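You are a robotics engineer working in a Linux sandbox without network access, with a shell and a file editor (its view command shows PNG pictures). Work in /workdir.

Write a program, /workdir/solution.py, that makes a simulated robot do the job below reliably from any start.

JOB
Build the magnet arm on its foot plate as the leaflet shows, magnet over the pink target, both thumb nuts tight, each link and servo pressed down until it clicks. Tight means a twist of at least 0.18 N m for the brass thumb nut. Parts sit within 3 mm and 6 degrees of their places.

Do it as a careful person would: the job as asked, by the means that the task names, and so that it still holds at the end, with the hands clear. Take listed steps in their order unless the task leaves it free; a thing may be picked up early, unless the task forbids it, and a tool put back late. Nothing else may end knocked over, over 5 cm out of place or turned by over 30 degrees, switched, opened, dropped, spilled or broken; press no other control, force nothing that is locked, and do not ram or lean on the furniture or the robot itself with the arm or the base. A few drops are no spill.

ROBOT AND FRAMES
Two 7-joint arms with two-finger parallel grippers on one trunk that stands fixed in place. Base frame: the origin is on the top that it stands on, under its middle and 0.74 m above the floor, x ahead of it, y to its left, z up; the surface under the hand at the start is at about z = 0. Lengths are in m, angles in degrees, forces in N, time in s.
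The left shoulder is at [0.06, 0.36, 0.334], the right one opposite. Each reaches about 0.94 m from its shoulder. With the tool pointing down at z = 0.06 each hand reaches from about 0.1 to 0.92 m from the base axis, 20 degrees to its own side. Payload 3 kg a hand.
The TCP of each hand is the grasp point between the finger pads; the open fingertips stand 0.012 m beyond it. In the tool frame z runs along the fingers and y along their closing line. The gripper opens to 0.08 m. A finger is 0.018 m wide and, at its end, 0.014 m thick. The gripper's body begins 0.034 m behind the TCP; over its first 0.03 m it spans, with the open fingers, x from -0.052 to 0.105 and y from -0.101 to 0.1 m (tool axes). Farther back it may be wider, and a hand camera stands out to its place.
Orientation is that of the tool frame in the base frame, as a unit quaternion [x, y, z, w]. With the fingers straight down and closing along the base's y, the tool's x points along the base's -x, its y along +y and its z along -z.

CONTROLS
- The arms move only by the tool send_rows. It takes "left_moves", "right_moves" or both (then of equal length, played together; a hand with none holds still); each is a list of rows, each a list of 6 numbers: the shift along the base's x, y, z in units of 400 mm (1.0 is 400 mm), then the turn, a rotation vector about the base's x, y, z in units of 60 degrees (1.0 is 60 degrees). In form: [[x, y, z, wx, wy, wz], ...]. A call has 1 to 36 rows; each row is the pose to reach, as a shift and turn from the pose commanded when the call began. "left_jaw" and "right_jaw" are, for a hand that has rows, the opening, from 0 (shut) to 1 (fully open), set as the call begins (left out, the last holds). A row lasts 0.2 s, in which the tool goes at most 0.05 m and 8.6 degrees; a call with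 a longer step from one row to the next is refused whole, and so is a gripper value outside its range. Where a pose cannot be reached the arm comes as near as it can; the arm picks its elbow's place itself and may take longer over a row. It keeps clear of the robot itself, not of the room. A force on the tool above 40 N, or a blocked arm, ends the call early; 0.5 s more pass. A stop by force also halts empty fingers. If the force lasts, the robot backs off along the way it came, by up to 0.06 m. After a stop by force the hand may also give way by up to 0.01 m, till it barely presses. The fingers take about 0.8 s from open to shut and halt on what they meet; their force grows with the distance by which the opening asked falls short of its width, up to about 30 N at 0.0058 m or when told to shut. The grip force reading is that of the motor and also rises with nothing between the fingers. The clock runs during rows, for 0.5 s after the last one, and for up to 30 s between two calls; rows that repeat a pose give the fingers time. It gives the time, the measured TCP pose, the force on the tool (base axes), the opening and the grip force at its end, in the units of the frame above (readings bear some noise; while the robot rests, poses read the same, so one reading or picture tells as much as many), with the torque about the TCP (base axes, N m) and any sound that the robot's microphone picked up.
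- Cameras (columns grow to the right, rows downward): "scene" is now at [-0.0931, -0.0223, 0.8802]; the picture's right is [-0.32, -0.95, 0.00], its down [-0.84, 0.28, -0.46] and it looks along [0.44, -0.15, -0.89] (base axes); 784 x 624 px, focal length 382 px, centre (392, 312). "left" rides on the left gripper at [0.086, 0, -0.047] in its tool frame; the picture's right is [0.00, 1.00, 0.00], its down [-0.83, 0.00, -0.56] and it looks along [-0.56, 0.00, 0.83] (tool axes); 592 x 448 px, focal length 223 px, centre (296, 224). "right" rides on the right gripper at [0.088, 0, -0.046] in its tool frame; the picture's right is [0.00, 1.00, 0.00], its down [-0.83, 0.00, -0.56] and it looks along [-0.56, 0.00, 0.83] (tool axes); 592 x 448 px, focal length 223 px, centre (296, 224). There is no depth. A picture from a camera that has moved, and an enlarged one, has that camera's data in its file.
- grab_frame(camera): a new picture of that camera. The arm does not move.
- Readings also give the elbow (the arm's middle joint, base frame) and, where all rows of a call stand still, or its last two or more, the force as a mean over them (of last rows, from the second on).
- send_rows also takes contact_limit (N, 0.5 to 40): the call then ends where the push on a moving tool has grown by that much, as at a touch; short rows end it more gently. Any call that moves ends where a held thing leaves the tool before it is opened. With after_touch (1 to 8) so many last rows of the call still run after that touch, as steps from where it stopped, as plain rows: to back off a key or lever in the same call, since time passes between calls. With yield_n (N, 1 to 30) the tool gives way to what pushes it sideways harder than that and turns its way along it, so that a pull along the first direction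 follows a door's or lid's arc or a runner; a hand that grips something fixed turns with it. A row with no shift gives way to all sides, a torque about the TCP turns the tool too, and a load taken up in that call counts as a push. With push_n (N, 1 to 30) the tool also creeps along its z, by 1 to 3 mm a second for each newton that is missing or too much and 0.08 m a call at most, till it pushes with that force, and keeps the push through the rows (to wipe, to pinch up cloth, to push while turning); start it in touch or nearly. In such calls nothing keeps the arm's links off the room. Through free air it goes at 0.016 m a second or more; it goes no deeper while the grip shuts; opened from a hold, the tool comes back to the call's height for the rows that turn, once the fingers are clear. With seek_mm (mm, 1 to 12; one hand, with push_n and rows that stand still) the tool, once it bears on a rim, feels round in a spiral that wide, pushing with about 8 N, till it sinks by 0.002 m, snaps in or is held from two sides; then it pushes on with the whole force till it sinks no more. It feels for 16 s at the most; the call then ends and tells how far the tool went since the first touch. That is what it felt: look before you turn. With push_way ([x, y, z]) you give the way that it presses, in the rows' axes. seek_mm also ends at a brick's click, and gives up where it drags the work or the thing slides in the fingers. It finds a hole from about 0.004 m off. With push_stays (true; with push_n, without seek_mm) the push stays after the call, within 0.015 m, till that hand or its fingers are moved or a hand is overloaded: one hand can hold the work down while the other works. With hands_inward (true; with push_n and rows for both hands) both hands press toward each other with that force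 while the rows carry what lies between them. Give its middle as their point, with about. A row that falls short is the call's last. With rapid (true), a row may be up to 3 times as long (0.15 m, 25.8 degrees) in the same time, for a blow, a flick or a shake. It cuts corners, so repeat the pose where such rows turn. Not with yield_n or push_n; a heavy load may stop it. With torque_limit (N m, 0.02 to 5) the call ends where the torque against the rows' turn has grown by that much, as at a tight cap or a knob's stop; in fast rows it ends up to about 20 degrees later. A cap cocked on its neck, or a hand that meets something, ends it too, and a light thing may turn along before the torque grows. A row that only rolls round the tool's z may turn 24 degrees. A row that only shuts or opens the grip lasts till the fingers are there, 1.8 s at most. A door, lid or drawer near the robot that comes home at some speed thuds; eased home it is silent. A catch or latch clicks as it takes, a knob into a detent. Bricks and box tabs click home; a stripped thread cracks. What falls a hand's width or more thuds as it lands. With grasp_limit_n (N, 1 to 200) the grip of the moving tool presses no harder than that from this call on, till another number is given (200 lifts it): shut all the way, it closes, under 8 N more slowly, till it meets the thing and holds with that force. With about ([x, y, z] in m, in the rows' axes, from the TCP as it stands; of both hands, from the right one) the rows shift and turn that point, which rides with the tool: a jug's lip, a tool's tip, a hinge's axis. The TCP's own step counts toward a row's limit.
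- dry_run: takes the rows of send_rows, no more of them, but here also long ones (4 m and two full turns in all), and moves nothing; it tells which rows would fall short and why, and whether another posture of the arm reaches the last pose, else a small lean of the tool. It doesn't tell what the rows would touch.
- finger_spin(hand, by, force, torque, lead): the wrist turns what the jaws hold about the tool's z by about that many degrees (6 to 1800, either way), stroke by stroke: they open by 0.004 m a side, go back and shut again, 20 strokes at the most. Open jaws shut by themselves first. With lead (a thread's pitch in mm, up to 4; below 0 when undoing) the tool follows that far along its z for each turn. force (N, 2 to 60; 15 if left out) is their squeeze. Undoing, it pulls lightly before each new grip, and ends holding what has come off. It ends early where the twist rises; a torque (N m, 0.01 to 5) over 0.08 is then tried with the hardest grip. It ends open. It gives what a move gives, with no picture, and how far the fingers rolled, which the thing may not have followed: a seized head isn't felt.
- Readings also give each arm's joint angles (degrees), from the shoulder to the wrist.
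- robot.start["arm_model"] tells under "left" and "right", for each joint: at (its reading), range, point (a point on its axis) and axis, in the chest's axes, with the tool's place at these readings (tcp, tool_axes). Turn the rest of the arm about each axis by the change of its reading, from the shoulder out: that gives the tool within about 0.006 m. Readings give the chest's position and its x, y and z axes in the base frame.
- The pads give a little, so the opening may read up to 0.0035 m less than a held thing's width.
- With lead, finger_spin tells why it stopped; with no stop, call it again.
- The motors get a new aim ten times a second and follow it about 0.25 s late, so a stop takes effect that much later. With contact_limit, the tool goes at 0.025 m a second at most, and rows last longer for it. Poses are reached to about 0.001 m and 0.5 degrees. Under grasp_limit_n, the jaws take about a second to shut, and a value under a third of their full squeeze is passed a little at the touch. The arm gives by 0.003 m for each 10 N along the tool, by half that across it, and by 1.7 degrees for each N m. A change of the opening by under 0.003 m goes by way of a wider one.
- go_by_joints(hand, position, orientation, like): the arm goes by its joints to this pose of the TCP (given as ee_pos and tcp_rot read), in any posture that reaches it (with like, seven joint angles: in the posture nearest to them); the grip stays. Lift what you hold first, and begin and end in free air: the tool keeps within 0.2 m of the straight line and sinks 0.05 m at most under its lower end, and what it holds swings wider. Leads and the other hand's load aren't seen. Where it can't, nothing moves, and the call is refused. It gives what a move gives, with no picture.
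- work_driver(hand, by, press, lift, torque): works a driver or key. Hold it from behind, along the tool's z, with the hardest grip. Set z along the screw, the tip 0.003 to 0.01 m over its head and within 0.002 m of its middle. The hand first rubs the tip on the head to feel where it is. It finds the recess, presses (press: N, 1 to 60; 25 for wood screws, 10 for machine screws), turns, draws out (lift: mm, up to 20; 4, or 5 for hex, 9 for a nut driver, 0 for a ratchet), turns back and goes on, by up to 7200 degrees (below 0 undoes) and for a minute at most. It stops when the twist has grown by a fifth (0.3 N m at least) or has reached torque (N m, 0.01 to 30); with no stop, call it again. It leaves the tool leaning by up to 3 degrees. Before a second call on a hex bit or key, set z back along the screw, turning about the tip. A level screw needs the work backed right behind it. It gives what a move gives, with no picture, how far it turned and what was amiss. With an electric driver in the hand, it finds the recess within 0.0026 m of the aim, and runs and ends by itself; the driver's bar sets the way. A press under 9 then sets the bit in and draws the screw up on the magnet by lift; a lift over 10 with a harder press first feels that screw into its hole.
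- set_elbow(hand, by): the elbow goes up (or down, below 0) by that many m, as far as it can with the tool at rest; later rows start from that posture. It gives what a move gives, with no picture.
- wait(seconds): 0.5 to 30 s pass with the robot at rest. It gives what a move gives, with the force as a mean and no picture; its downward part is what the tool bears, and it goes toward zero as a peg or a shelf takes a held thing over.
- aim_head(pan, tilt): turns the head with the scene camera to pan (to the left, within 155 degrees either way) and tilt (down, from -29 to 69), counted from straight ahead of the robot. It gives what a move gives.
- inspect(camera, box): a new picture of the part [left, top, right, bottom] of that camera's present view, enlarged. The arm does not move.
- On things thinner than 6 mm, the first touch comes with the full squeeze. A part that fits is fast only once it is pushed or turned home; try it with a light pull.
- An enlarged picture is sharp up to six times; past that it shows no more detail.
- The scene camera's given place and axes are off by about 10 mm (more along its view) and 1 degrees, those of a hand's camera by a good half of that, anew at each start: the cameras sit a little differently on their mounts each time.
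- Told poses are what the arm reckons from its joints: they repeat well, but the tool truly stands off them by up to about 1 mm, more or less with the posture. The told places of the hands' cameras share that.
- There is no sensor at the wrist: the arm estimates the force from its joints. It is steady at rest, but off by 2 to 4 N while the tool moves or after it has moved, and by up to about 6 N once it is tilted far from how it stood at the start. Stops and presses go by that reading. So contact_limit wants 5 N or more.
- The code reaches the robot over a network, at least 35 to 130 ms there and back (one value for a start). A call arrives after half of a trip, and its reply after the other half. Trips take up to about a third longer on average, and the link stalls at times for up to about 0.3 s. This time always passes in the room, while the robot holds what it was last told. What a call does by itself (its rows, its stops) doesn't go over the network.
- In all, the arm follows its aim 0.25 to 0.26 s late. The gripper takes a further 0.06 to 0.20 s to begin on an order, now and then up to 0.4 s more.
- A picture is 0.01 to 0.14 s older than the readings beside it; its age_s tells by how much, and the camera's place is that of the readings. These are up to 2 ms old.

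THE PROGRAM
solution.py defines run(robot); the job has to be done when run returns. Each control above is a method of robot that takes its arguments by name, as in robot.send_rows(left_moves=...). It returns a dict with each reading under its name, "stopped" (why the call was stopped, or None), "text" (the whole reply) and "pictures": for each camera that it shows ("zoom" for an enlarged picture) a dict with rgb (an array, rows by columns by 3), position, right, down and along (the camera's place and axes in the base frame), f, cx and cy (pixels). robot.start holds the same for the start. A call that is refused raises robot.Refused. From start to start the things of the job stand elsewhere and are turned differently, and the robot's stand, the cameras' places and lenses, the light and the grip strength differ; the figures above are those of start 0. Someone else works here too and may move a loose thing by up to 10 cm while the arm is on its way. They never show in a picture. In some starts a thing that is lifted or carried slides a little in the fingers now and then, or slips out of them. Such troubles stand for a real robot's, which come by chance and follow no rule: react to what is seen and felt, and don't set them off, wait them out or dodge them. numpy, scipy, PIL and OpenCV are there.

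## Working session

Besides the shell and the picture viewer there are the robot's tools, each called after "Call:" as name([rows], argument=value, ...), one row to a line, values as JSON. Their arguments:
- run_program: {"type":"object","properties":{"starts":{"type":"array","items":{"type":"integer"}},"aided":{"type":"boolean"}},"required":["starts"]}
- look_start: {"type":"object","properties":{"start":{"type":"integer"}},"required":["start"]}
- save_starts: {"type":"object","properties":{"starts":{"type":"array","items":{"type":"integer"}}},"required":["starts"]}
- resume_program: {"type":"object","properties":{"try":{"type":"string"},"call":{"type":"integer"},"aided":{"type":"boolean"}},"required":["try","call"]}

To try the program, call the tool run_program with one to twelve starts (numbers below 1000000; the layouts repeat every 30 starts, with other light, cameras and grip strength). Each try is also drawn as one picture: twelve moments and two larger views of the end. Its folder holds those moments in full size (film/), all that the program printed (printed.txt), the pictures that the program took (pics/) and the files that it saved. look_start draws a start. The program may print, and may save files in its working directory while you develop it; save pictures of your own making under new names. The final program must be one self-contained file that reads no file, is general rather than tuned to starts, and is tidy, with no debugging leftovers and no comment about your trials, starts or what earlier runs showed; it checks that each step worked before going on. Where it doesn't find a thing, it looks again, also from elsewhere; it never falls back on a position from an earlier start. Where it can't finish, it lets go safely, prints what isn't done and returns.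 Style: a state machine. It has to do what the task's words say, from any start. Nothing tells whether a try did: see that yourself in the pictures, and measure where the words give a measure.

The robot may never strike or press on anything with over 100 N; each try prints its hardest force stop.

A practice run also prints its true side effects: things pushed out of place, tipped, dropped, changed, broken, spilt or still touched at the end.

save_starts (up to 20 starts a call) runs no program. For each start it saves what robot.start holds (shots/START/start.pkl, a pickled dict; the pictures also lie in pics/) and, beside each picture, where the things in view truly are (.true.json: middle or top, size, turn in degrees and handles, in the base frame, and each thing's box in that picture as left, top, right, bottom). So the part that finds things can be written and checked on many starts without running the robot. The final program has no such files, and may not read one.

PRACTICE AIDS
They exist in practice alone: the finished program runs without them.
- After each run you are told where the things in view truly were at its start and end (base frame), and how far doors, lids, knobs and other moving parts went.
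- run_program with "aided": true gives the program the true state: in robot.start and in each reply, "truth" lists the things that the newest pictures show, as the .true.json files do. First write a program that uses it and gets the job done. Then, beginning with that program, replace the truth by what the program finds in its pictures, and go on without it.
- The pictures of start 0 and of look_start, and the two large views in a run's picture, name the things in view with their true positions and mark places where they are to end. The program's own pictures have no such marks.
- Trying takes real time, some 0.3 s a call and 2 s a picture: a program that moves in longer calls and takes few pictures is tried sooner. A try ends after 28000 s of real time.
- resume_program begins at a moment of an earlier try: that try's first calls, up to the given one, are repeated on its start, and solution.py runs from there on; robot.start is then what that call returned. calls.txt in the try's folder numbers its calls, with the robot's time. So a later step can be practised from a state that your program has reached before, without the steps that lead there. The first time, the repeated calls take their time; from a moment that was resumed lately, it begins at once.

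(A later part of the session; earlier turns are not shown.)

```bash
cd /workdir/src; cat f_body* g_rig* h_space*
```

```text
# ---------------------------------------------------------------- the robot's body

def spheres(points, radius):
    return np.c_[points, np.full(len(points), radius)]


def rod(a, b, radius):
    return spheres(np.linspace(a, b, 2 + int(math.dist(a, b) / (0.6 * radius))), radius)


MAST = np.r_[rod((0, 0, 0), (0, 0, 0.06), 0.047), rod((-0.03, 0, 0.1), (0.04, 0, 0.1), 0.04),
             rod((0, 0, 0.1), (-0.12, 0, 0.75), 0.028)]
PARKED = np.array([0.0, -28.5, 0.0, 80.0, 0.0, 128.5, 0.0])
KEEP_OUT = 0.04


def arm_foot(kinematics):
    column = [(0, 0, 0, 76), (0, 0, 35, 73), (0, 0, 70, 67)] + [(0, 0, z, 61) for z in range(100, 340, 25)]
    heel = [(x, y, 15, 62) for x in (-30, -70, -100) for y in (-35, 35)]
    return np.array(column + heel) * MM + np.r_[kinematics.shoulder[:2], 0, 0]


def arm_links(kinematics, joints, opening=0.08):
    """Spheres on an arm, from its shoulder to its fingertips."""
    (shoulder, _, upper, elbow, wrist, _, flange), tool = (result[0] for result in kinematics.forward(joints))
    sideways = 0.065 * unit(spin(UP, math.radians(joints[0] - kinematics.zero[0])) @ kinematics.axis[1])
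    hand = [((0, -0.07, -0.07), (0, 0.07, -0.07), 0.045), ((0.06, 0, -0.07), (0.08, 0, -0.07), 0.035)]
    hand += [((0, side * (opening / 2 + 0.008), 0.003), (0, side * (opening / 2 + 0.018), -0.034), 0.017)
             for side in (-1, 1)]
    return np.concatenate([rod(shoulder - sideways, shoulder + sideways, 0.066), rod(shoulder, upper, 0.07),
                           rod(upper, elbow, 0.075), rod(elbow, wrist, 0.07), rod(wrist, flange, 0.06),
                           rod(flange, carry(tool, (0, 0, -0.1)), 0.055)]
                          + [rod(*carry(tool, ends), radius) for *ends, radius in hand])


def gripper_boxes(opening):
    """Corners of boxes around the gripper's half on the +y side: the finger from its tip up, then the rest."""
    half = opening / MM / 2
    return MM * np.array([((-9, half, -4), (9, half + 15, 12)), ((-11, half, -13), (11, half + 23, -4)),
                          ((-13, half, -34), (13, half + 31, -13)), ((-21, -1, -100), (21, 102, -34)),
                          ((-53, -1, -80), (0, 17, -44)), ((0, -1, -95), (107, 15, -47)),
                          ((-26, -1, -155), (26, 102, -100)), ((-47, -1, -260), (47, 47, -90))])


class Fingers(Shape):
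    """The fingers, somewhat enlarged. They only hide things, so they need no edge points."""

    def __init__(self, opening):
        half = opening / MM / 2 - 1
        self.prisms = [Prism("black", span(-wide, wide, *sorted((side * half, side * (half + thick)))), low, high)
                       for side in (-1, 1) for wide, thick, low, high in ((11, 18, -10, 14), (13, 32, -34, -6))]
        self.prisms.append(Prism("white", oblong(40, 204), -100, -33))


# ---------------------------------------------------------------- the robot's controls

class Trouble(Exception):
    """Something did not go as planned; the state machine looks again and decides anew."""


class Refusal(Trouble):
    """The robot would not make a move, and nothing has moved."""


class Rig:
    """The robot's calls, with its newest readings."""

    def __init__(self, robot):
        self.robot, self.readings, self.clicks = robot, robot.start, 0
        chest = frame(robot.start["chest position"], np.array(robot.start["chest axes"]).T)
        self.arms = [Arm(self, hand, chest) for hand in SIDES]
        self.head = Head(self, "scene")
        self.feet = np.concatenate([arm_foot(arm.kinematics) for arm in self.arms])

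    def call(self, control, **arguments):
        try:
            reply = getattr(self.robot, control)(**arguments)
        except self.robot.Refused as refusal:
            DEV[0].call(control, arguments, None)  #D
            raise Refusal(f"{control} was refused: {refusal}") from None
        DEV[0].call(control, arguments, reply)  #D
        if "clock" in reply:
            self.readings = reply
        self.clicks += any(line.startswith("heard") and ("snap" in line or "click" in line)
                           for line in reply["text"].splitlines())
        return reply

    def body(self):
        return np.concatenate([MAST, self.feet] + [arm_links(arm.kinematics, arm.joints, arm.width) for arm in self.arms])

    def other(self, arm):
        return next(other for other in self.arms if other is not arm)


class Camera:
    """A camera, with the correction that its told pose needs."""

    def __init__(self, rig, name):
        self.rig, self.name, self.correction, self.load = rig, name, np.eye(4), None
        self.lens = View(rig.readings["pictures"][name])

    def told(self):
        return self.lens.told

    def blinkers(self):
        """What rides along with the camera and hides things from it."""
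        return []

    def look(self, points=None, margin=0.0):
        """A new picture, enlarged on some points if given."""
        if points is None:
            return View(self.rig.call("grab_frame", camera=self.name)["pictures"][self.name], self.correction)
        self.lens.pose = self.told() @ self.correction
        box = [int(round(edge)) for edge in self.lens.box_around(points, margin)]
        return View(self.rig.call("inspect", camera=self.name, box=box)["pictures"]["zoom"], self.correction)


class Head(Camera):
    def aim(self, pan, tilt):
        self.rig.call("aim_head", pan=pan, tilt=tilt)
        self.lens = self.look()


@dataclass
class Load:
    """What a hand holds: its kind, its pose in the tool frame and its width between the pads."""
    kind: Kind
    pose: np.ndarray
    width: float


class Arm(Camera):
    """One arm with its gripper and camera."""

    def __init__(self, rig, hand, chest):
        super().__init__(rig, hand)
        self.kinematics = Kinematics(rig.readings["arm_model"][hand], chest)
        self.mount = inverse(self.pose) @ self.lens.told

    def read(self, name):
        return np.array(self.rig.readings[f"{self.name}_{name}"])

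    @property
    def pose(self):
        return frame(self.read("ee_pos"), Rotation.from_quat(self.read("tcp_rot")).as_matrix())

    @property
    def joints(self):
        return self.read("joint angles")

    @property
    def width(self):
        return float(self.read("grip_width"))

    @property
    def parked(self):
        return np.abs(self.joints - PARKED).max() < 12

    @property
    def held(self):
        return Thing(self.load.kind, self.pose @ self.load.pose)

    def told(self):
        return self.pose @ self.mount

    def blinkers(self, pose=None):
        return [Thing(Kind("fingers", "black", 2, Fingers(self.width)), self.pose if pose is None else pose)]

    def move(self, control, **arguments):
        """Runs a control that moves the arm, and tells why it was stopped, if it was."""
        stopped = self.rig.call(control, **arguments)["stopped"] or ""
        if self.load and ("left the tool" in stopped or self.width < self.load.width - 4 * MM):
            kind, self.load = self.load.kind, None
            raise Trouble(f"the {kind.name} slipped out of the {self.name} hand")
        return stopped

    def rows(self, rows, jaw=None, **options):
        """Sends rows of shifts (m) and rotation vectors (radians) in the base's axes."""
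        options[f"{self.name}_moves"] = (np.array(rows) / np.repeat([0.4, math.pi / 3], 3)).tolist()
        if jaw is not None:
            options[f"{self.name}_jaw"] = float(np.clip(jaw / 0.08, 0, 1))
        return self.move("send_rows", **options)

    def stay(self, count, **options):
        return self.rows(np.zeros((count, 6)), **options)

    def jaws(self, width):
        self.stay(1, jaw=width)

    def way_to(self, pose):
        here = self.pose
        return np.r_[pose[:3, 3] - here[:3, 3], Rotation.from_matrix(pose[:3, :3] @ here[:3, :3].T).as_rotvec()]

    def shift(self, way, speed=0.15, **options):
        """Goes straight by a shift and turn."""
        way = np.r_[way, 0, 0, 0][:6]
        count = max(1, math.ceil(np.linalg.norm(way[:3]) / (0.2 * speed)), math.ceil(np.linalg.norm(way[3:]) / 0.14))
        pieces = math.ceil(count / 36)
        shares = np.linspace(0, 1 / pieces, math.ceil(count / pieces) + 1)[1:]
        for _ in range(pieces):
            stopped = self.rows(shares[:, None] * way, **options)
            if stopped:
                break
        return stopped

    def glide(self, pose, speed=0.15):
        """Goes straight through free air to a pose."""
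        stopped = self.shift(self.way_to(pose), speed)
        distance, angle = gap(self.pose, pose)
        if stopped or distance > 0.012 or angle > 5:
            raise Trouble(f"the {self.name} hand did not get through: {stopped}")

    def trim(self, pose, point):
        """Nudges the tool until it is turned as at `pose` and a point that rides with it stands over its place."""
        for _ in range(4):
            way = np.r_[(carry(pose, point) - carry(self.pose, point)) * (1, 1, 0), 0, 0, self.way_to(pose)[5]]
            if np.linalg.norm(way[:2]) < 0.3 * MM and abs(way[5]) < 0.005:
                break
            self.shift(0.6 * way)

    def roll(self, degrees, per_row=23.5, sink=0.0, **options):
        """Rolls the tool clockwise about its fingers, after a small step along them."""
        along = self.pose[:3, 2]
        angles = np.radians(np.linspace(0, degrees, 1 + math.ceil(abs(degrees) / per_row)))
        return self.rows([np.r_[sink * along, angle * along] for angle in angles[0 if sink else 1:]], **options)

    def swing(self, joints, pose):
        """Goes by the joints to a posture."""
        stopped = self.move("go_by_joints", hand=self.name, position=pose[:3, 3].tolist(), like=joints.tolist(),
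                            orientation=Rotation.from_matrix(pose[:3, :3]).as_quat().tolist())
        if stopped:
            raise Trouble(f"the {self.name} arm was stopped: {stopped}")


# ---------------------------------------------------------------- keeping clear of things

def box_room(points, radii, boxes):
    """The least distance between some spheres and some boxes, below zero where they overlap."""
    beyond = np.maximum(boxes[:, :1] - points, points - boxes[:, 1:])
    distance = np.linalg.norm(np.maximum(beyond, 0), axis=2) + np.minimum(beyond.max(2), 0)
    return (distance - radii).min(initial=0.1)


def table_room(pose, opening):
    """How well the gripper clears the table. Its fingertips may come nearer than the rest of it."""
    boxes = gripper_boxes(opening) * [[[1, 0, 1], [1, 1, 1]]]
    boxes[:, 0, 1] = -boxes[:, 1, 1]
    lowest = pose[2, 3] + (boxes * pose[2, :3]).min(1).sum(1)
    return min(4 * lowest[0] - 2 * MM, lowest[1:].min() - MM)


def lift_of(kind):
    """How far a thing is first lifted straight up. The core has to leave its block."""
    return 0.06 if kind is CORE else 0.025


@dataclass
class Access:
    """How an arm reaches both ends of a straight stroke: how awkward that is, and its posture at the far end."""
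    cost: float
    joints: np.ndarray


class Space:
    """Spheres on everything that one arm has to keep clear of while the other is parked, and the side wall.
    The robot itself keeps a hand KEEP_OUT away from both arms. `least` is the room that a stroke must leave."""

    def __init__(self, arm, obstacles, wall, least):
        self.arm, self.kinematics, self.wall, self.least, self.known = arm, arm.kinematics, wall, least, {}
        arms = np.r_[arm.rig.feet, arm_links(arm.rig.other(arm).kinematics, PARKED)]
        self.robot = np.r_[MAST, arms + (0, 0, 0, KEEP_OUT)]
        self.spheres = np.r_[obstacles, self.robot]
        self.slack = np.r_[np.zeros(len(obstacles) + len(MAST)), np.full(len(arms), KEEP_OUT)]
        self.tree = cKDTree(obstacles[obstacles[:, 2] > 0.02, :3])

    def hand_room(self, pose, opening, load=None):
        """How far the gripper and its load stay from the things, the table and the wall."""
        middle = carry(pose, (0, 0, -0.09))
        near = np.linalg.norm(self.spheres[:, :3] - middle, axis=1) - self.spheres[:, 3] < 0.24
        points, radii = self.spheres[near, :3], self.spheres[near, 3]
        local = carry(inverse(pose), points)
        local[:, 1] = np.abs(local[:, 1])
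        close = (np.abs(local) - radii[:, None] < (0.13, 0.125, 0.32)).all(1) & (local[:, 2] - radii < 0.035)
        body = carry(pose, [(x, y, z) for x in (-0.05, 0.07) for y in (-0.1, 0.1) for z in (-0.11, 0)])
        room = min(box_room(local[close], radii[close], gripper_boxes(opening)),
                   table_room(pose, opening), body[:, 1].min() - self.wall - 0.02)
        if load:
            shape, place = load.kind.shape, pose @ load.pose
            room = min(room, carry(place, shape.corners)[:, 2].min(), box_room(
                carry(inverse(place), points), radii - self.slack[near], np.array([[shape.low, shape.high]])))
        return room

    def arm_room(self, places, poses):
        """For many postures: how far the arm from elbow to wrist stays from the things, the table and the wall."""
        upper, elbow, wrist, flange = (places[:, k] for k in (2, 3, 4, 6))
        sideways = 0.07 * unit(np.cross(poses[:, :3, 2], flange - wrist))
        points = np.stack([upper, flange, wrist - sideways, wrist + sideways]
                          + [elbow + share * (wrist - elbow) for share in np.linspace(0, 1, 7)], 1)
        radii = np.r_[0.08, 0.06, 0.06, 0.06, 0.1, np.full(6, 0.075)]
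        things = self.tree.query(points, distance_upper_bound=0.15)[0] - 0.008
        robot = (cdist(points.reshape(-1, 3), self.robot[:, :3]) - self.robot[:, 3]).min(1).reshape(things.shape)
        room = np.minimum(np.minimum(things, robot), np.minimum(points[..., 2], points[..., 1] - self.wall - 0.01))
        return (room - radii).min(1)

    def postures(self, pose, like=None):
        """Postures that reach a pose with room to spare, and how awkward each is."""
        kinematics = self.kinematics
        joints = kinematics.postures(pose)
        margin = np.minimum(joints - kinematics.low, kinematics.high - joints)
        cost = (np.maximum(0, 12 - margin) ** 2).sum(1) / 12 + np.maximum(0, 50 - joints[:, 3]) / 2
        cost += np.abs(joints[:, [0, 2, 4]]) @ (0.01, 0.03, 0.04)
        if like is not None:
            cost += 0.15 * np.abs(joints - like).max(1)
        wanted = [k for k in np.argsort(cost)[:80] if margin[k].min() > 2]
        joints, cost = joints[wanted], cost[wanted]
        if not len(joints):
            return joints, cost
        places, poses = kinematics.forward(joints)
        room = self.arm_room(places, poses)
        cost += 30 * np.maximum(0, 0.45 - places[:, 3, 2]) + 200 * np.maximum(0, 0.02 - room)
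        return joints[room > 0], cost[room > 0]

    def nearest_posture(self, pose, like):
        joints, cost = self.postures(pose, like)
        return joints[cost.argmin()] if len(joints) else None

    def access(self, near, far, opening):
        """The best way to make the straight stroke between two tool poses, or None."""
        key = np.round(np.r_[near, far] * 2000).astype(int).tobytes(), opening
            self.known[key] = self.work_out_access(near, far, opening)

    def work_out_access(self, near, far, opening):
        room = 1.0
        for share in (0, 0.25, 0.6, 1):
            room = min(room, self.hand_room(near + share * (far - near), opening))
            if room < self.least:
                return None
        (at_near, near_cost), (at_far, far_cost) = self.postures(near), self.postures(far)
        apart = np.abs(at_near[:, None] - at_far).max(2, initial=0)
        cost = near_cost[:, None] + 0.5 * far_cost + 0.02 * apart
        cost = np.where(apart < 15 + 250 * gap(near, far)[0], cost, np.inf)
        if not np.isfinite(cost).any():
            return None
        return Access(cost.min() + max(0, 8 - room / MM) ** 2 / 8, at_far[cost.min(0).argmin()])

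    def way_is_clear(self, first, last):
        """Whether the joint-wise straight way between two postures has room."""
        count = 5 + int((np.abs(last - first) * (1, 1, 0.7, 0.8, 0.4, 0.5, 0.3)).max() / 2)
        places, poses = self.kinematics.forward(np.linspace(first, last, count)[1:-1])
        from_ends = np.minimum(*(np.linalg.norm(poses[:, :3, 3] - poses[k, :3, 3], axis=1) for k in (0, -1)))
        return (self.arm_room(places, poses).min() > -0.005
                and all(self.hand_room(pose, self.arm.width, self.arm.load) > min(0.012, 0.004 + 0.15 * far)
                        for pose, far in zip(poses, from_ends)))

    def climb(self, pose, height, opening, load):
        """The corners of a clear way from a pose up to a height, if need be with a step aside first; or None."""
        rises = np.arange(0.03, height - pose[2, 3] + 0.029, 0.03)
        asides = [np.zeros(3)] + [far * turn("z", yaw)[:3, 0] + 0.02 * UP
                                  for far in (0.04, 0.09) for yaw in (180, 135, 225, 90, 270, 45, 315, 0)]
        for aside in asides if len(rises) else ():
            foot = frame(aside) @ pose
            poses = [raised(foot, rise) for rise in rises]
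            if aside.any():
                poses += [frame(share * aside) @ pose for share in (0.3, 0.65, 1)]
            if all(self.hand_room(at, opening, load) > self.least + MM for at in poses):
                return [foot] * int(aside.any()) + [raised(foot, max(0, height - foot[2, 3]))]
        return None if len(rises) else []

    def can_lift(self, pose, grip, kind):
        load = Load(kind, inverse(grip.pose), grip.width)
        return self.climb(raised(pose, lift_of(kind)), pose[2, 3] + 0.26, grip.width, load) is not None

    def ways(self, goal, joints, lowest):
        """Clear ways to a pose and posture, the low and direct ones first: corners up, postures, corners down."""
        arm, ends = self.arm, []
        for height in min(arm.pose[2, 3], goal[2, 3]) + lowest + np.array([0, 4, 8, 12, 17, 22, 28, 35]) / 100:
            up, down = (self.climb(pose, height, arm.width, arm.load) for pose in (arm.pose, goal))
            if up is None or down is None:
                continue
            first = self.nearest_posture(up[-1], arm.joints) if up else arm.joints
            last = self.nearest_posture(down[-1], joints) if down else joints
            if first is not None and last is not None and np.abs(last - joints).max() < 70:
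                ends.append((up, first, last, down[::-1] + [goal]))
                if self.way_is_clear(first, last):
                    yield up, [last], ends[-1][3]
        for up, first, last, down in ends[::2]:
            for x, y, z in product((0.38, 0.28), (0.1, -0.1, 0.25), (0.35, 0.45)):
                place = (x, y * SIDES[arm.name], z)
                middle = self.kinematics.forward((first + last) / 2)[1][0]
                via = self.nearest_posture(tool_down(place, heading(middle)), (first + last) / 2)
                if via is not None and self.way_is_clear(first, via) and self.way_is_clear(via, last):
                    yield up, [via, last], down

    def follow(self, up, postures, down):
        arm = self.arm
        for pose in up:
            arm.glide(pose)
        for last in postures:
            hops = np.linspace(arm.joints, last, 1 + math.ceil(max(np.abs(last - arm.joints)[:6].max(), 1) / 45))[1:]
            poses = self.kinematics.forward(hops)[1]
            if last is postures[-1]:
                poses[-1] = down[0]
            for hop, pose in zip(hops, poses):
                arm.swing(hop, pose)
        for pose in down[1:]:
            arm.glide(pose)

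    def travel(self, goal, joints=None):
        """Takes the hand to a pose and posture: up, across by the joints, and down, all clear of the things."""
        arm = self.arm
        if joints is None:
            joints = self.nearest_posture(goal, arm.joints)
        if joints is None:
            raise Trouble(f"the {arm.name} hand cannot reach its goal")
        if gap(arm.pose, goal)[0] < 0.02 and np.abs(arm.joints - joints).max() < 15:
            return arm.glide(goal, 0.1)
        for lowest in (0, 0.09, 0.18):
            way = next(self.ways(goal, joints, lowest), None)
            if not way:
                break
            with suppress(Refusal):
                return self.follow(*way)
        raise Trouble(f"there is no clear way for the {arm.name} arm")

    def park(self):
        if not self.arm.parked:
            self.travel(self.kinematics.forward(PARKED)[1][0], PARKED)
```

```bash
cd /workdir/src; cat i_finding* j_scene* k_planner*
```

```text
# ---------------------------------------------------------------- finding things on the table

def ramp(values, zero, one):
    return np.clip((values - zero) / (one - zero), 0, 1)


def grown(mask, cells):
    disc = cv2.getStructuringElement(cv2.MORPH_ELLIPSE, (2 * cells + 1,) * 2)
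    return cv2.dilate(mask.astype(np.uint8), disc) > 0


class Ground:
    """A picture laid flat on the table: log brightness, redness and yellowness for each cell."""

    CELL = 2 * MM
    X, Y = np.arange(-0.06, 0.8, CELL), np.arange(-0.95, 0.8, CELL)
    PLACES = np.stack(np.broadcast_arrays(X[:, None], Y, 0.0), -1)

    def __init__(self, view, robot_spheres):
        self.view, self.pixels = view, view.pixels(self.PLACES).astype(np.float32)
        self.seen = view.shows(self.pixels) & ~self.behind((), robot_spheres)
        red, green, blue = np.moveaxis(np.log(sample(view.smooth, self.pixels) + 4), -1, 0)
        self.tone = np.stack([green, red - green, green - blue], -1)
        self.free = self.odd = self.likeness = None

    def behind(self, things, spheres=()):
        return sample(self.view.covered(things, spheres), self.pixels) > 0

    def flat(self, points):
        """Where the rays through some points meet the table."""
        eye = self.view.eye
        return eye[:2] + (points[..., :2] - eye[:2]) * eye[2] / np.maximum(eye[2] - points[..., 2:], 0.01)

    def cells(self, points):
        cells = np.round((self.flat(points) - self.PLACES[0, 0, :2]) / self.CELL).astype(int)
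        return np.clip(cells[..., 0], 0, len(self.X) - 1), np.clip(cells[..., 1], 0, len(self.Y) - 1)

    def step(self, axis, near, far):
        """How much the tone changes across each cell, between the two bands `near` to `far` metres from it."""
        kernel = np.zeros(2 * round(far / self.CELL) + 1)
        count = round((far - near) / self.CELL)
        kernel[:count], kernel[-count:] = -1 / count, 1 / count
        return np.nan_to_num(correlate1d(np.where(self.seen[..., None], self.tone, np.nan), kernel, axis))

    def leaflets(self):
        """The leaflets, by their lower edges, where wood gives way to paper."""
        change = self.step(0, 0.002, 0.014)
        edge = ramp(-change[..., 2], 0, 0.1) + ramp(change[..., 0], -0.1, 0.2) * ramp(-change[..., 2], 0, 0.04)
        width = round((CARD.shape.high[0] - CARD.shape.low[0]) / self.CELL)
        fronts, found = np.flatnonzero((self.X > 0.4) & (self.X < 0.66)), []
        across = np.arange(-width // 2, width // 2)
        while True:
            best = (1.1, None)
            for yaw in np.arange(-15, 15.1, 1):
                kernel = np.zeros((width + 1, width + 1), np.float32)
                kernel[width // 2 - np.round(across * math.tan(math.radians(yaw))).astype(int), across + width // 2] = 1
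                votes = cv2.filter2D(edge, -1, kernel / width, borderType=cv2.BORDER_CONSTANT)[fronts]
                i, j = np.unravel_index(votes.argmax(), votes.shape)
                if votes[i, j] > best[0]:
                    best = (votes[i, j], Thing(CARD, frame(self.PLACES[fronts[i], j]) @ turn("z", yaw - 90)))
            if best[1] is None:
                return found
            found.append(best[1])
            best[1].score = best[0]  #D
            edge[grown(self.behind(found[-1:]), 10)] = 0

    def right_edge(self, leaflets):
        """Where the table meets the side wall: the wood's yellow ends there."""
        change = np.clip(self.step(1, 0.0, 0.02)[..., 2], -0.12, 0.12) * ~grown(self.behind(leaflets), 14)
        votes = change[(self.X > 0.25) & (self.X < 0.7)].mean(0) * (self.Y < -0.3)
        if votes.max() < 0.025:
            raise Trouble("the table's right edge is not to be seen")
        self.votes = votes.max()  #D
        return self.Y[votes.argmax()]

    def read_paints(self, wall, known):
        """Compares each cell with the bare wood around it. `free` cells are table not hidden by known things."""
        table = (self.X[:, None] > -0.04) & (self.X[:, None] < 0.72) & (self.Y > wall + 0.005)
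        self.free = self.seen & table & ~grown(self.behind(known), 2)
        if self.free.sum() < 500:
            raise Trouble("the picture shows too little of the table")
        wood = np.median(self.tone[self.free & (self.Y < max(0.4, self.Y[self.free.any(0)][0] + 0.2))], 0)
        for limits in ((0.9, 0.07, 0.1), (0.35, 0.04, 0.06), (0.2, 0.03, 0.035)):
            bare = (self.free & (np.abs(self.tone - wood) < limits).all(-1))[::5, ::5, None].astype(np.float32)
            sums = np.dstack([self.tone[::5, ::5] * bare, bare])
            sums = cv2.GaussianBlur(sums, (0, 0), 3.5) + 0.05 * cv2.GaussianBlur(sums, (0, 0), 12) + 1e-4 * sums.mean((0, 1))
            wood = cv2.resize(sums[..., :3] / sums[..., 3:], self.seen.shape[::-1])
        light, red, yellow = np.moveaxis(self.tone - wood, -1, 0)
        pale = ramp(-0.6 * red - yellow, 0.03, 0.11) * ramp(-red, 0.4, 0.25) * ramp(red, 0.15, 0.05)
        black = ramp(-light, 0.45, 0.8) * ramp(np.abs(red), 0.5, 0.3) * ramp(yellow, 0.5, 0.25)
        glare = ramp(light, 0.05, 0.2) * ramp(-red, 0.05, 0.1) * ramp(yellow, -0.08, 0.0)
        paints = {
            "black": black,
            "grey": pale * ramp(-light, 1.2, 0.8),
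            "white": pale,
            "steel": np.maximum(np.maximum(pale, black), ramp(light, 0.15, 0.3)),
            "red": ramp(red, 0.15, 0.45),
            "pink": ramp(red, 0.05, 0.2) * ramp(-yellow, 0.08, 0.2),
            "blue": ramp(-red, 0.2, 0.4) * ramp(-yellow, 0.2, 0.4),
            "yellow": np.maximum(ramp(yellow, 0.12, 0.4) * ramp(np.abs(red), 0.55, 0.35), glare),
        }
        self.odd = np.maximum(np.max(list(paints.values()), 0), ramp(-red, 0.2, 0.4)) > 0.6
        paints["wood"] = (0.55 + 0.25 * ramp(yellow, 0.0, 0.06)) * ~self.odd
        self.likeness = {paint: np.where(self.seen, 2 * value - 1, 0).astype(np.float32)
                         for paint, value in paints.items()}

    def patches(self, kind):
        """The cells of each patch of a kind's paint that could be a thing of that kind, likeliest first."""
        painted = (self.likeness[kind.paint] > 0) & grown(self.free, 12)
        count, labels = cv2.connectedComponents(grown(painted, 2).astype(np.uint8))
        area = (kind.shape.paints == kind.paint).sum() / 4
        whole, free = (np.bincount(labels[cells], minlength=count) for cells in (painted, painted & self.free))
        misfit = np.abs(np.log(np.maximum(free, 1) / area))
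        wanted = (free > 0.3 * whole) & (free > 0.08 * area)
        return [self.PLACES[labels == k] for k in np.argsort(misfit) if k and wanted[k]]

    def silhouette(self, shape, pose):
        """The skin points of a shape that the camera sees, about 3 mm apart, and their paints."""
        points = carry(pose, shape.skin)
        order = np.argsort(-points[:, 2])
        front = order[thinned(self.flat(points[order]), 3 * MM)]
        return points[front], shape.paints[front]

    def agreement(self, points, paints):
        """How well the cells behind painted points (... x n x 3) match their paints, from -1 to 1."""
        rows, columns = self.cells(points)
        total = weights = 0.0
        for paint in set(paints):
            chosen = paints == paint
            weight = math.sqrt(chosen.sum()) * (0.3 if paint == "wood" else 1)
            total = total + weight * self.likeness[paint][rows[..., chosen], columns[..., chosen]].mean(-1)
            weights += weight
        return total / weights

    def spill(self, thing):
        """How much of the free table just around a thing has the thing's own paint."""
        inside = self.behind([thing])
        around = grown(inside, 5) & ~grown(inside, 2) & self.free
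        return (self.likeness[thing.kind.paint][around] > 0).sum() / max(around.sum(), 1)

    def guesses(self, kind, rest, patch):
        """For each heading of a resting thing: how well it can be laid over a patch, and the pose for that."""
        patch = patch[thinned(patch, max(2.9 * MM, math.sqrt(len(patch) / 250) * self.CELL))]
        eye, whole = self.view.eye, 360 / kind.folds if rest[2, 2] ** 2 > 0.999 else 360
        own = carry(rest, kind.shape.skin[kind.shape.paints == kind.paint].mean(0))
        start = eye + (patch.mean(0) - eye) * (1 - own[2] / eye[2])
        for yaw in np.arange(0, whole, whole / math.ceil(math.radians(whole) * kind.shape.radius / (8 * MM))):
            pose = frame(start * (1, 1, 0)) @ turn("z", yaw) @ frame(-own * (1, 1, 0)) @ rest
            points, paints = self.silhouette(kind.shape, pose)
            main = points[paints == kind.paint]
            if len(main) < 3:
                continue
            key = main[np.linalg.norm(self.flat(main) - self.flat(main).mean(0), axis=1).argmin()]
            shifts = (eye + (patch - eye) * (1 - key[2] / eye[2]) - key) * (1, 1, 0)
            some = np.concatenate([np.flatnonzero(paints == paint)[::1 + (paints == paint).sum() // 120]
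                                   for paint in set(paints)])
            values = self.agreement(points[some] + shifts[:, None], paints[some])
            best = values > values.max() - 0.03
            middle = np.linalg.norm(shifts[best] - shifts[best].mean(0), axis=1).argmin()
            yield values.max(), frame(shifts[best][middle]) @ pose


# ---------------------------------------------------------------- what is where

class Scene:
    """What the robot knows of the table. `built` follows STEPS, so it begins with the plate."""

    def __init__(self):
        self.wall = -math.inf
        self.leaflets, self.built, self.loose = [], [], []
        self.clutter = np.zeros((0, 4))
        self.bare = np.zeros(Ground.PLACES.shape[:2], bool)

    @property
    def things(self):
        return self.leaflets + self.built + self.loose

    def missing(self):
        """The kinds of the parts that are still needed and whose place is not known."""
        kinds = [step.kind for step in STEPS[len(self.built):]]
        for thing in self.loose:
            if thing.kind in kinds:
                kinds.remove(thing.kind)
        return kinds

    def forget(self, thing):
        self.loose = [other for other in self.loose if other is not thing]

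    def seat(self, number):
        """Where the part of a step is to stand."""
        step = STEPS[number]
        return (self.built[step.on].pose if step.on < len(self.built) else self.seat(step.on)) @ step.seat

    def step_of(self, thing):
        return next((n for n in range(len(self.built), len(STEPS)) if STEPS[n].kind is thing.kind), len(STEPS))

    def obstacles(self, without=(), until=0):
        """Spheres on everything in the way, as it will stand when the step `until` is due."""
        tower = self.built + [Thing(STEPS[n].kind, self.seat(n)) for n in range(len(self.built), until)]
        loose = [thing for thing in self.loose if thing not in without and self.step_of(thing) >= until]
        groups = (tower[1:], 0.0), (tower[:1] + loose, 2.5 * MM), (self.leaflets, 10 * MM)
        return np.concatenate([self.clutter] + [spheres(carry(thing.pose, thing.shape.cloud), margin)
                                                for things, margin in groups for thing in things])

    def space(self, arm, without=(), until=0, least=-MM):
        return Space(arm, self.obstacles(without, until), self.wall, least)


def resting_prior(kind, pose, shift=6):
    """How far a thing that rests on the table may be from a guess of its pose."""
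    if kind is PLATE:
        return stiffness(pose, (15, 15, 15), (1, 1, 4))
    return stiffness(pose, (shift, shift, 1), (0.5, 0.5, 8 if kind.folds < 360 or pose[2, 2] ** 2 < 0.9 else 0.01))


@dataclass
class Sighting:
    """A camera's told pose, and the plate's pose as fitted in that camera's frame."""
    told: np.ndarray
    seen: np.ndarray
    weight: np.ndarray


def reconcile(sightings, plate, plate_spread):
    """The correction of a camera's pose, and the plate's pose, that agree best with some sightings."""
    floor = np.diag(np.repeat([0.3 * MM, math.radians(0.08)], 3) ** 2)
    roots = [np.linalg.cholesky(np.linalg.inv(np.linalg.inv(seen.weight + np.eye(6)) + floor)).T for seen in sightings]
    spread = np.r_[np.full(3, 0.01), np.full(3, 0.02), plate_spread * np.array([1, 1, 0.03, 0.4, 0.4, 4])]

    def misfit(x):
        back = inverse(plate @ twist(x[6:]))
        return np.concatenate([root @ untwist(back @ seen.told @ twist(x[:6]) @ seen.seen)
                               for root, seen in zip(roots, sightings)] + [x / spread])

    best = least_squares(misfit, np.zeros(12), x_scale=0.001)
    DEV[0].log("reconcile", best.x * 1000, round(best.cost, 1))  #D
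    return twist(best.x[:6]), level(plate @ twist(best.x[6:] * (1, 1, 0, 1, 1, 1)))


class Finder:
    """Finds things in pictures and enters them in the scene."""

    ORDER = (YELLOW_LINK, RED_LINK, BRACKET, BASE_SERVO, SHOULDER_SERVO, ELBOW_SERVO, TURNTABLE, COIL, NUT, CORE)
    FROM_AFAR = {CORE: CORE_IN_BLOCK, NUT: PLAIN_NUT}
    COLUMNS = Ground.PLACES[::5, ::5, None] + np.arange(0.01, 0.12, 0.012)[:, None] * UP

    def __init__(self, rig, scene):
        self.rig, self.scene = rig, scene
        self.empty, self.taken = np.zeros((2, *self.COLUMNS.shape[:3]), bool)

    def landmarks(self, view):
        """Finds the leaflets and the side wall in a wide picture."""
        ground = Ground(view, self.rig.body())
        self.scene.leaflets = ground.leaflets()
        self.scene.wall = ground.right_edge(self.scene.leaflets)
        DEV[0].log("landmarks", [(l.pose[:2, 3], heading(l.pose)) for l in self.scene.leaflets], self.scene.wall)  #D

    def strips(self, first):
        """Enlarged pictures of the head's camera across the table, beginning near y = first."""
        for y in sorted(np.arange(self.scene.wall + 0.15, 0.5, 0.27), key=lambda y: abs(y - first)):
            yield self.rig.head.look(np.array([(x, y + side, 0) for x in (0.03, 0.53) for side in (-0.2, 0.2)]))

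    def ground(self, camera, view):
        ground = Ground(view, self.rig.body())
        ground.read_paints(self.scene.wall, self.scene.things + camera.blinkers())
        return ground

    def identify(self, camera, ground, kind, rests=(np.eye(4),)):
        """An enlarged picture of a thing of this kind that a ground shows, and its fit there; or None."""
        blockers, options = self.scene.things + camera.blinkers(), []
        least = 0.0 if kind in (PLATE, CORE_IN_BLOCK) else 0.3
        for patch in ground.patches(kind)[:6]:
            guesses = [sorted(ground.guesses(kind, rest, patch), key=lambda guess: -guess[0]) for rest in rests]
            top = max((found[0][0] for found in guesses if found), default=-1)
            if top > least:
                options.append((top, [pose for found in guesses for value, pose in found[:14] if value > top - 0.25]))
        for top, poses in sorted(options, key=lambda option: -option[0])[:3]:
            view = camera.look(np.concatenate([carry(pose, kind.shape.corners) for pose in poses]), 0.01)
            fit = best_fit(view, kind, poses, 0.008 if kind is PLATE else 0.006, partial(resting_prior, kind),
                           blockers, 500)
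            paint = ground.agreement(*ground.silhouette(kind.shape, fit.pose))
            spill = ground.spill(Thing(kind, fit.pose))
            DEV[0].found(camera, view, kind, fit, top=top, paint=paint, spill=spill)  #D
            if fit.score - spill > 0.47 and (kind is PLATE or paint > max(least, top - 0.3)):
                return view, fit
        return None

    def scan(self, camera, view):
        """Looks for the missing parts in one picture, and notes where else it shows the table to be bare or taken."""
        scene, ground = self.scene, self.ground(camera, view)
        for kind in sorted(scene.missing(), key=self.ORDER.index):
            found = self.identify(camera, ground, self.FROM_AFAR.get(kind, kind))
            if found:
                pose = found[1].pose
                things = [Thing(kind, pose)]
                if kind is CORE:
                    scene.loose = [thing for thing in scene.loose if thing.kind is not BLOCK]
                    things = [Thing(BLOCK, pose), Thing(CORE, raised(pose, 4 * MM))]
                scene.loose += things
                ground.free &= ~grown(ground.behind(things), 3)
                apart = np.linalg.norm(scene.clutter[:, :2] - things[0].middle[:2], axis=1)
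                scene.clutter = scene.clutter[apart > things[0].shape.radius + 0.01]
        scene.bare |= ground.free & ~ground.odd
        cells, odd = ground.cells(self.COLUMNS), grown(cv2.erode(ground.odd.astype(np.uint8), np.ones((5, 5))), 5)
        self.empty |= (ground.free & ~odd)[cells]
        self.taken |= (ground.free & odd & ~grown(ground.behind(scene.things), 8))[cells]

    def map_clutter(self):
        """Enters all else that stands on the table, as columns that no picture looks through."""
        points = self.COLUMNS[np.logical_and.accumulate(~self.empty & self.taken[..., :1], axis=2)]
        known = np.r_[self.scene.obstacles(), MAST, self.rig.feet]
        distance, nearest = cKDTree(known[:, :2]).query(points[:, :2])
        self.scene.clutter = spheres(points[distance > known[nearest, 3] + 0.015], 0.008)

    def blockers(self, camera, thing):
        held = [camera.held] if camera.load else []
        return [other for other in self.scene.things if other is not thing] + held + camera.blinkers()

    def refit(self, camera, view, thing, reach, turns=(0,)):
        """The best fit of a loose thing near its known pose, also tried turned about its middle."""
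        guesses = [frame(thing.middle) @ turn("z", yaw) @ frame(-thing.middle) @ thing.pose for yaw in turns]
        return best_fit(view, thing.kind, guesses, reach, partial(resting_prior, thing.kind),
                        self.blockers(camera, thing))

    def drop_the_moved(self, camera, view):
        """Forgets the loose parts that a picture should show plainly and does not."""
        for thing in self.scene.loose:
            points = carry(thing.pose, thing.shape.cloud)
            plain = view.shows(view.pixels(points)) & ~hidden_by(self.blockers(camera, thing), points, view.eye)
            if thing.kind not in (BLOCK, CORE) and plain.mean() > 0.85 and view.scale(thing.middle) > 700:
                fit = self.refit(camera, view, thing, 0.005)
                DEV[0].found(camera, view, thing.kind, fit, neighbour=1)  #D
                if fit.score < 0.33:
                    self.scene.forget(thing)


# ---------------------------------------------------------------- choosing hands, grips and places

APPROACH = 0.09


@dataclass
class Plan:
    """A hand takes a thing to a goal: the seat of a step, or (with no step) a place on the table."""
    thing: Thing
    arm: Arm
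    grip: Grip
    goal: np.ndarray
    step: Step | None
    cost: float

    @property
    def hover(self):
        """How high over its goal the thing is looked at."""
        return hover_over(self.step)


def hover_over(step):
    return max(0.06, step.depth * MM + 0.03) if step else 0.04


class Planner:
    """Decides what to move next. Plans that went wrong are liked less from then on."""

    def __init__(self, rig, scene):
        self.rig, self.scene = rig, scene
        self.setbacks = Counter()

    def spaces(self, without, until=0):
        return [self.scene.space(arm, without, until, 0.5 * MM) for arm in self.rig.arms]

    def dislike(self, plan):
        self.setbacks[plan.arm, plan.grip] += 6
        self.setbacks[plan.arm, plan.thing.kind] += 2

    def picks(self, thing, spaces, bound, to_seat=False):
        """The ways to pick a thing up, each with its cost, as long as one could still cost less than bound()."""
        for grip in sorted(thing.kind.grips, key=lambda grip: grip.cost):
            if grip.cost > bound():
                return
            pose = thing.pose @ grip.pose
            for space in spaces if grip.seats or not to_seat else ():
                access = space.access(pose, backed(pose, APPROACH), grip.opening)
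                if access and space.can_lift(pose, grip, thing.kind):
                    setbacks = self.setbacks[space.arm, grip] + self.setbacks[space.arm, thing.kind]
                    yield space, grip, grip.cost + access.cost + setbacks

    def pick_cost(self, thing, until=0, without=()):
        least = math.inf
        for *_, cost in self.picks(thing, self.spaces([thing, *without], until), lambda: least - 8):
            least = min(least, cost)
        return least

    def transfer(self, thing, goals, step, spaces):
        """The best plan that takes a thing to one of some goals, or None."""
        best = None
        for space, grip, cost in self.picks(thing, spaces, lambda: best.cost - 9 if best else math.inf, bool(step)):
            for goal in goals:
                pose = goal @ grip.pose
                access = space.access(pose, raised(pose, hover_over(step)), grip.opening)
                if access and (not best or cost + access.cost < best.cost):
                    best = Plan(thing, space.arm, grip, goal, step, cost + access.cost)
        return best

    def install(self, thing, without=()):
        """The best plan that takes a thing straight to its seat when its step is due, or None."""
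        number = self.scene.step_of(thing)
        step, seats = STEPS[number], thing.kind.alike(self.scene.seat(number))
        spaces = self.spaces([thing, *without], number)
        if step.finish is Finish.TIGHTEN:
            grip = thing.kind.grips[0]
            if min(spaces[0].hand_room(seat @ grip.pose, grip.width + 8 * MM) for seat in seats) < MM:
                return None
        return self.transfer(thing, seats, step, spaces)

    def clearings(self, thing):
        """Places on the bare table for a thing: roomy, near it, and apart from each other."""
        obstacles = np.r_[self.scene.obstacles([thing]), self.scene.obstacles([thing], len(STEPS)), MAST, self.rig.feet]
        taken = (~grown(self.scene.bare, 12) | (Ground.X[:, None] < 0.06)).astype(np.uint8)
        for x, y, _, radius in obstacles[obstacles[:, 2] < 0.3]:
            cv2.circle(taken, (round((y - Ground.Y[0]) / Ground.CELL), round((x - Ground.X[0]) / Ground.CELL)),
                       math.ceil(radius / Ground.CELL), 1, -1)
        room = cv2.distanceTransform(1 - taken, cv2.DIST_L2, 5)[::10, ::10] * Ground.CELL - thing.shape.radius
        places = Ground.PLACES[::10, ::10][room > 0.01]
        cost = -np.minimum(room[room > 0.01], 0.09) + 0.06 * np.linalg.norm(places - thing.middle, axis=1)
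        chosen = [thing.middle]
        for place in places[np.argsort(cost)]:
            if len(chosen) <= 12 and min(math.dist(place[:2], other[:2]) for other in chosen) > 0.05:
                chosen.append(place)
        return chosen[1:]

    def relocation(self, thing):
        """A plan that moves a thing to a clearing from which it can go straight to its seat, or None."""
        if thing.kind in (BLOCK, CORE) or self.pick_cost(thing) == math.inf:
            return None
        spaces = self.spaces([thing])
        for place in self.clearings(thing):
            goals = [frame(place) @ turn("z", heading(thing.pose) + yaw) for yaw in range(0, 360, 30)]
            for _ in range(3):
                plan = self.transfer(thing, goals, None, spaces)
                if not plan:
                    break
                if self.install(Thing(thing.kind, plan.goal), [thing]):
                    return plan
                goals = [goal for goal in goals if 45 < gap(goal, plan.goal)[1] < 135]
        return None

    def make_room_for(self, thing):
        """A plan that moves a part which is in the way of a thing or of its seat, or None."""
        seat = self.scene.seat(self.scene.step_of(thing))[:2, 3]
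        near = [other for other in self.scene.loose if other is not thing and other.kind not in (BLOCK, CORE)
                and min(math.dist(other.middle[:2], place) for place in (thing.middle[:2], seat)) < 0.2]
        stuck = self.pick_cost(thing) == math.inf
        for group in [[other] for other in near] + [near]:
            if self.pick_cost(thing, 0, group) < math.inf if stuck else self.install(thing, group):
                plan = next(filter(None, map(self.relocation, group)), None)
                if plan:
                    return plan
        return None

    def rescue(self):
        """A plan that moves a part which the growing arm would soon put out of reach, or None."""
        for thing in self.scene.loose:
            number = self.scene.step_of(thing)
            if len(self.scene.built) < number < len(STEPS):
                later = self.pick_cost(thing, number)
                if later > 18 and self.pick_cost(thing) < later - 6:
                    plan = self.relocation(thing)
                    if plan:
                        return plan
        return None

    def next_plan(self):
        kind = STEPS[len(self.scene.built)].kind
        due = [thing for thing in self.scene.loose if thing.kind is kind]
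        if not due:
            raise Trouble(f"the {kind.name} is not to be found")
        plan = (self.rescue() or min(filter(None, map(self.install, due)), key=lambda plan: plan.cost, default=None)
                or next(filter(None, map(self.relocation, due)), None)
                or next(filter(None, map(self.make_room_for, due)), None))
        if not plan:
            raise Trouble(f"no hand can bring the {kind.name} to its seat")
        return plan
```

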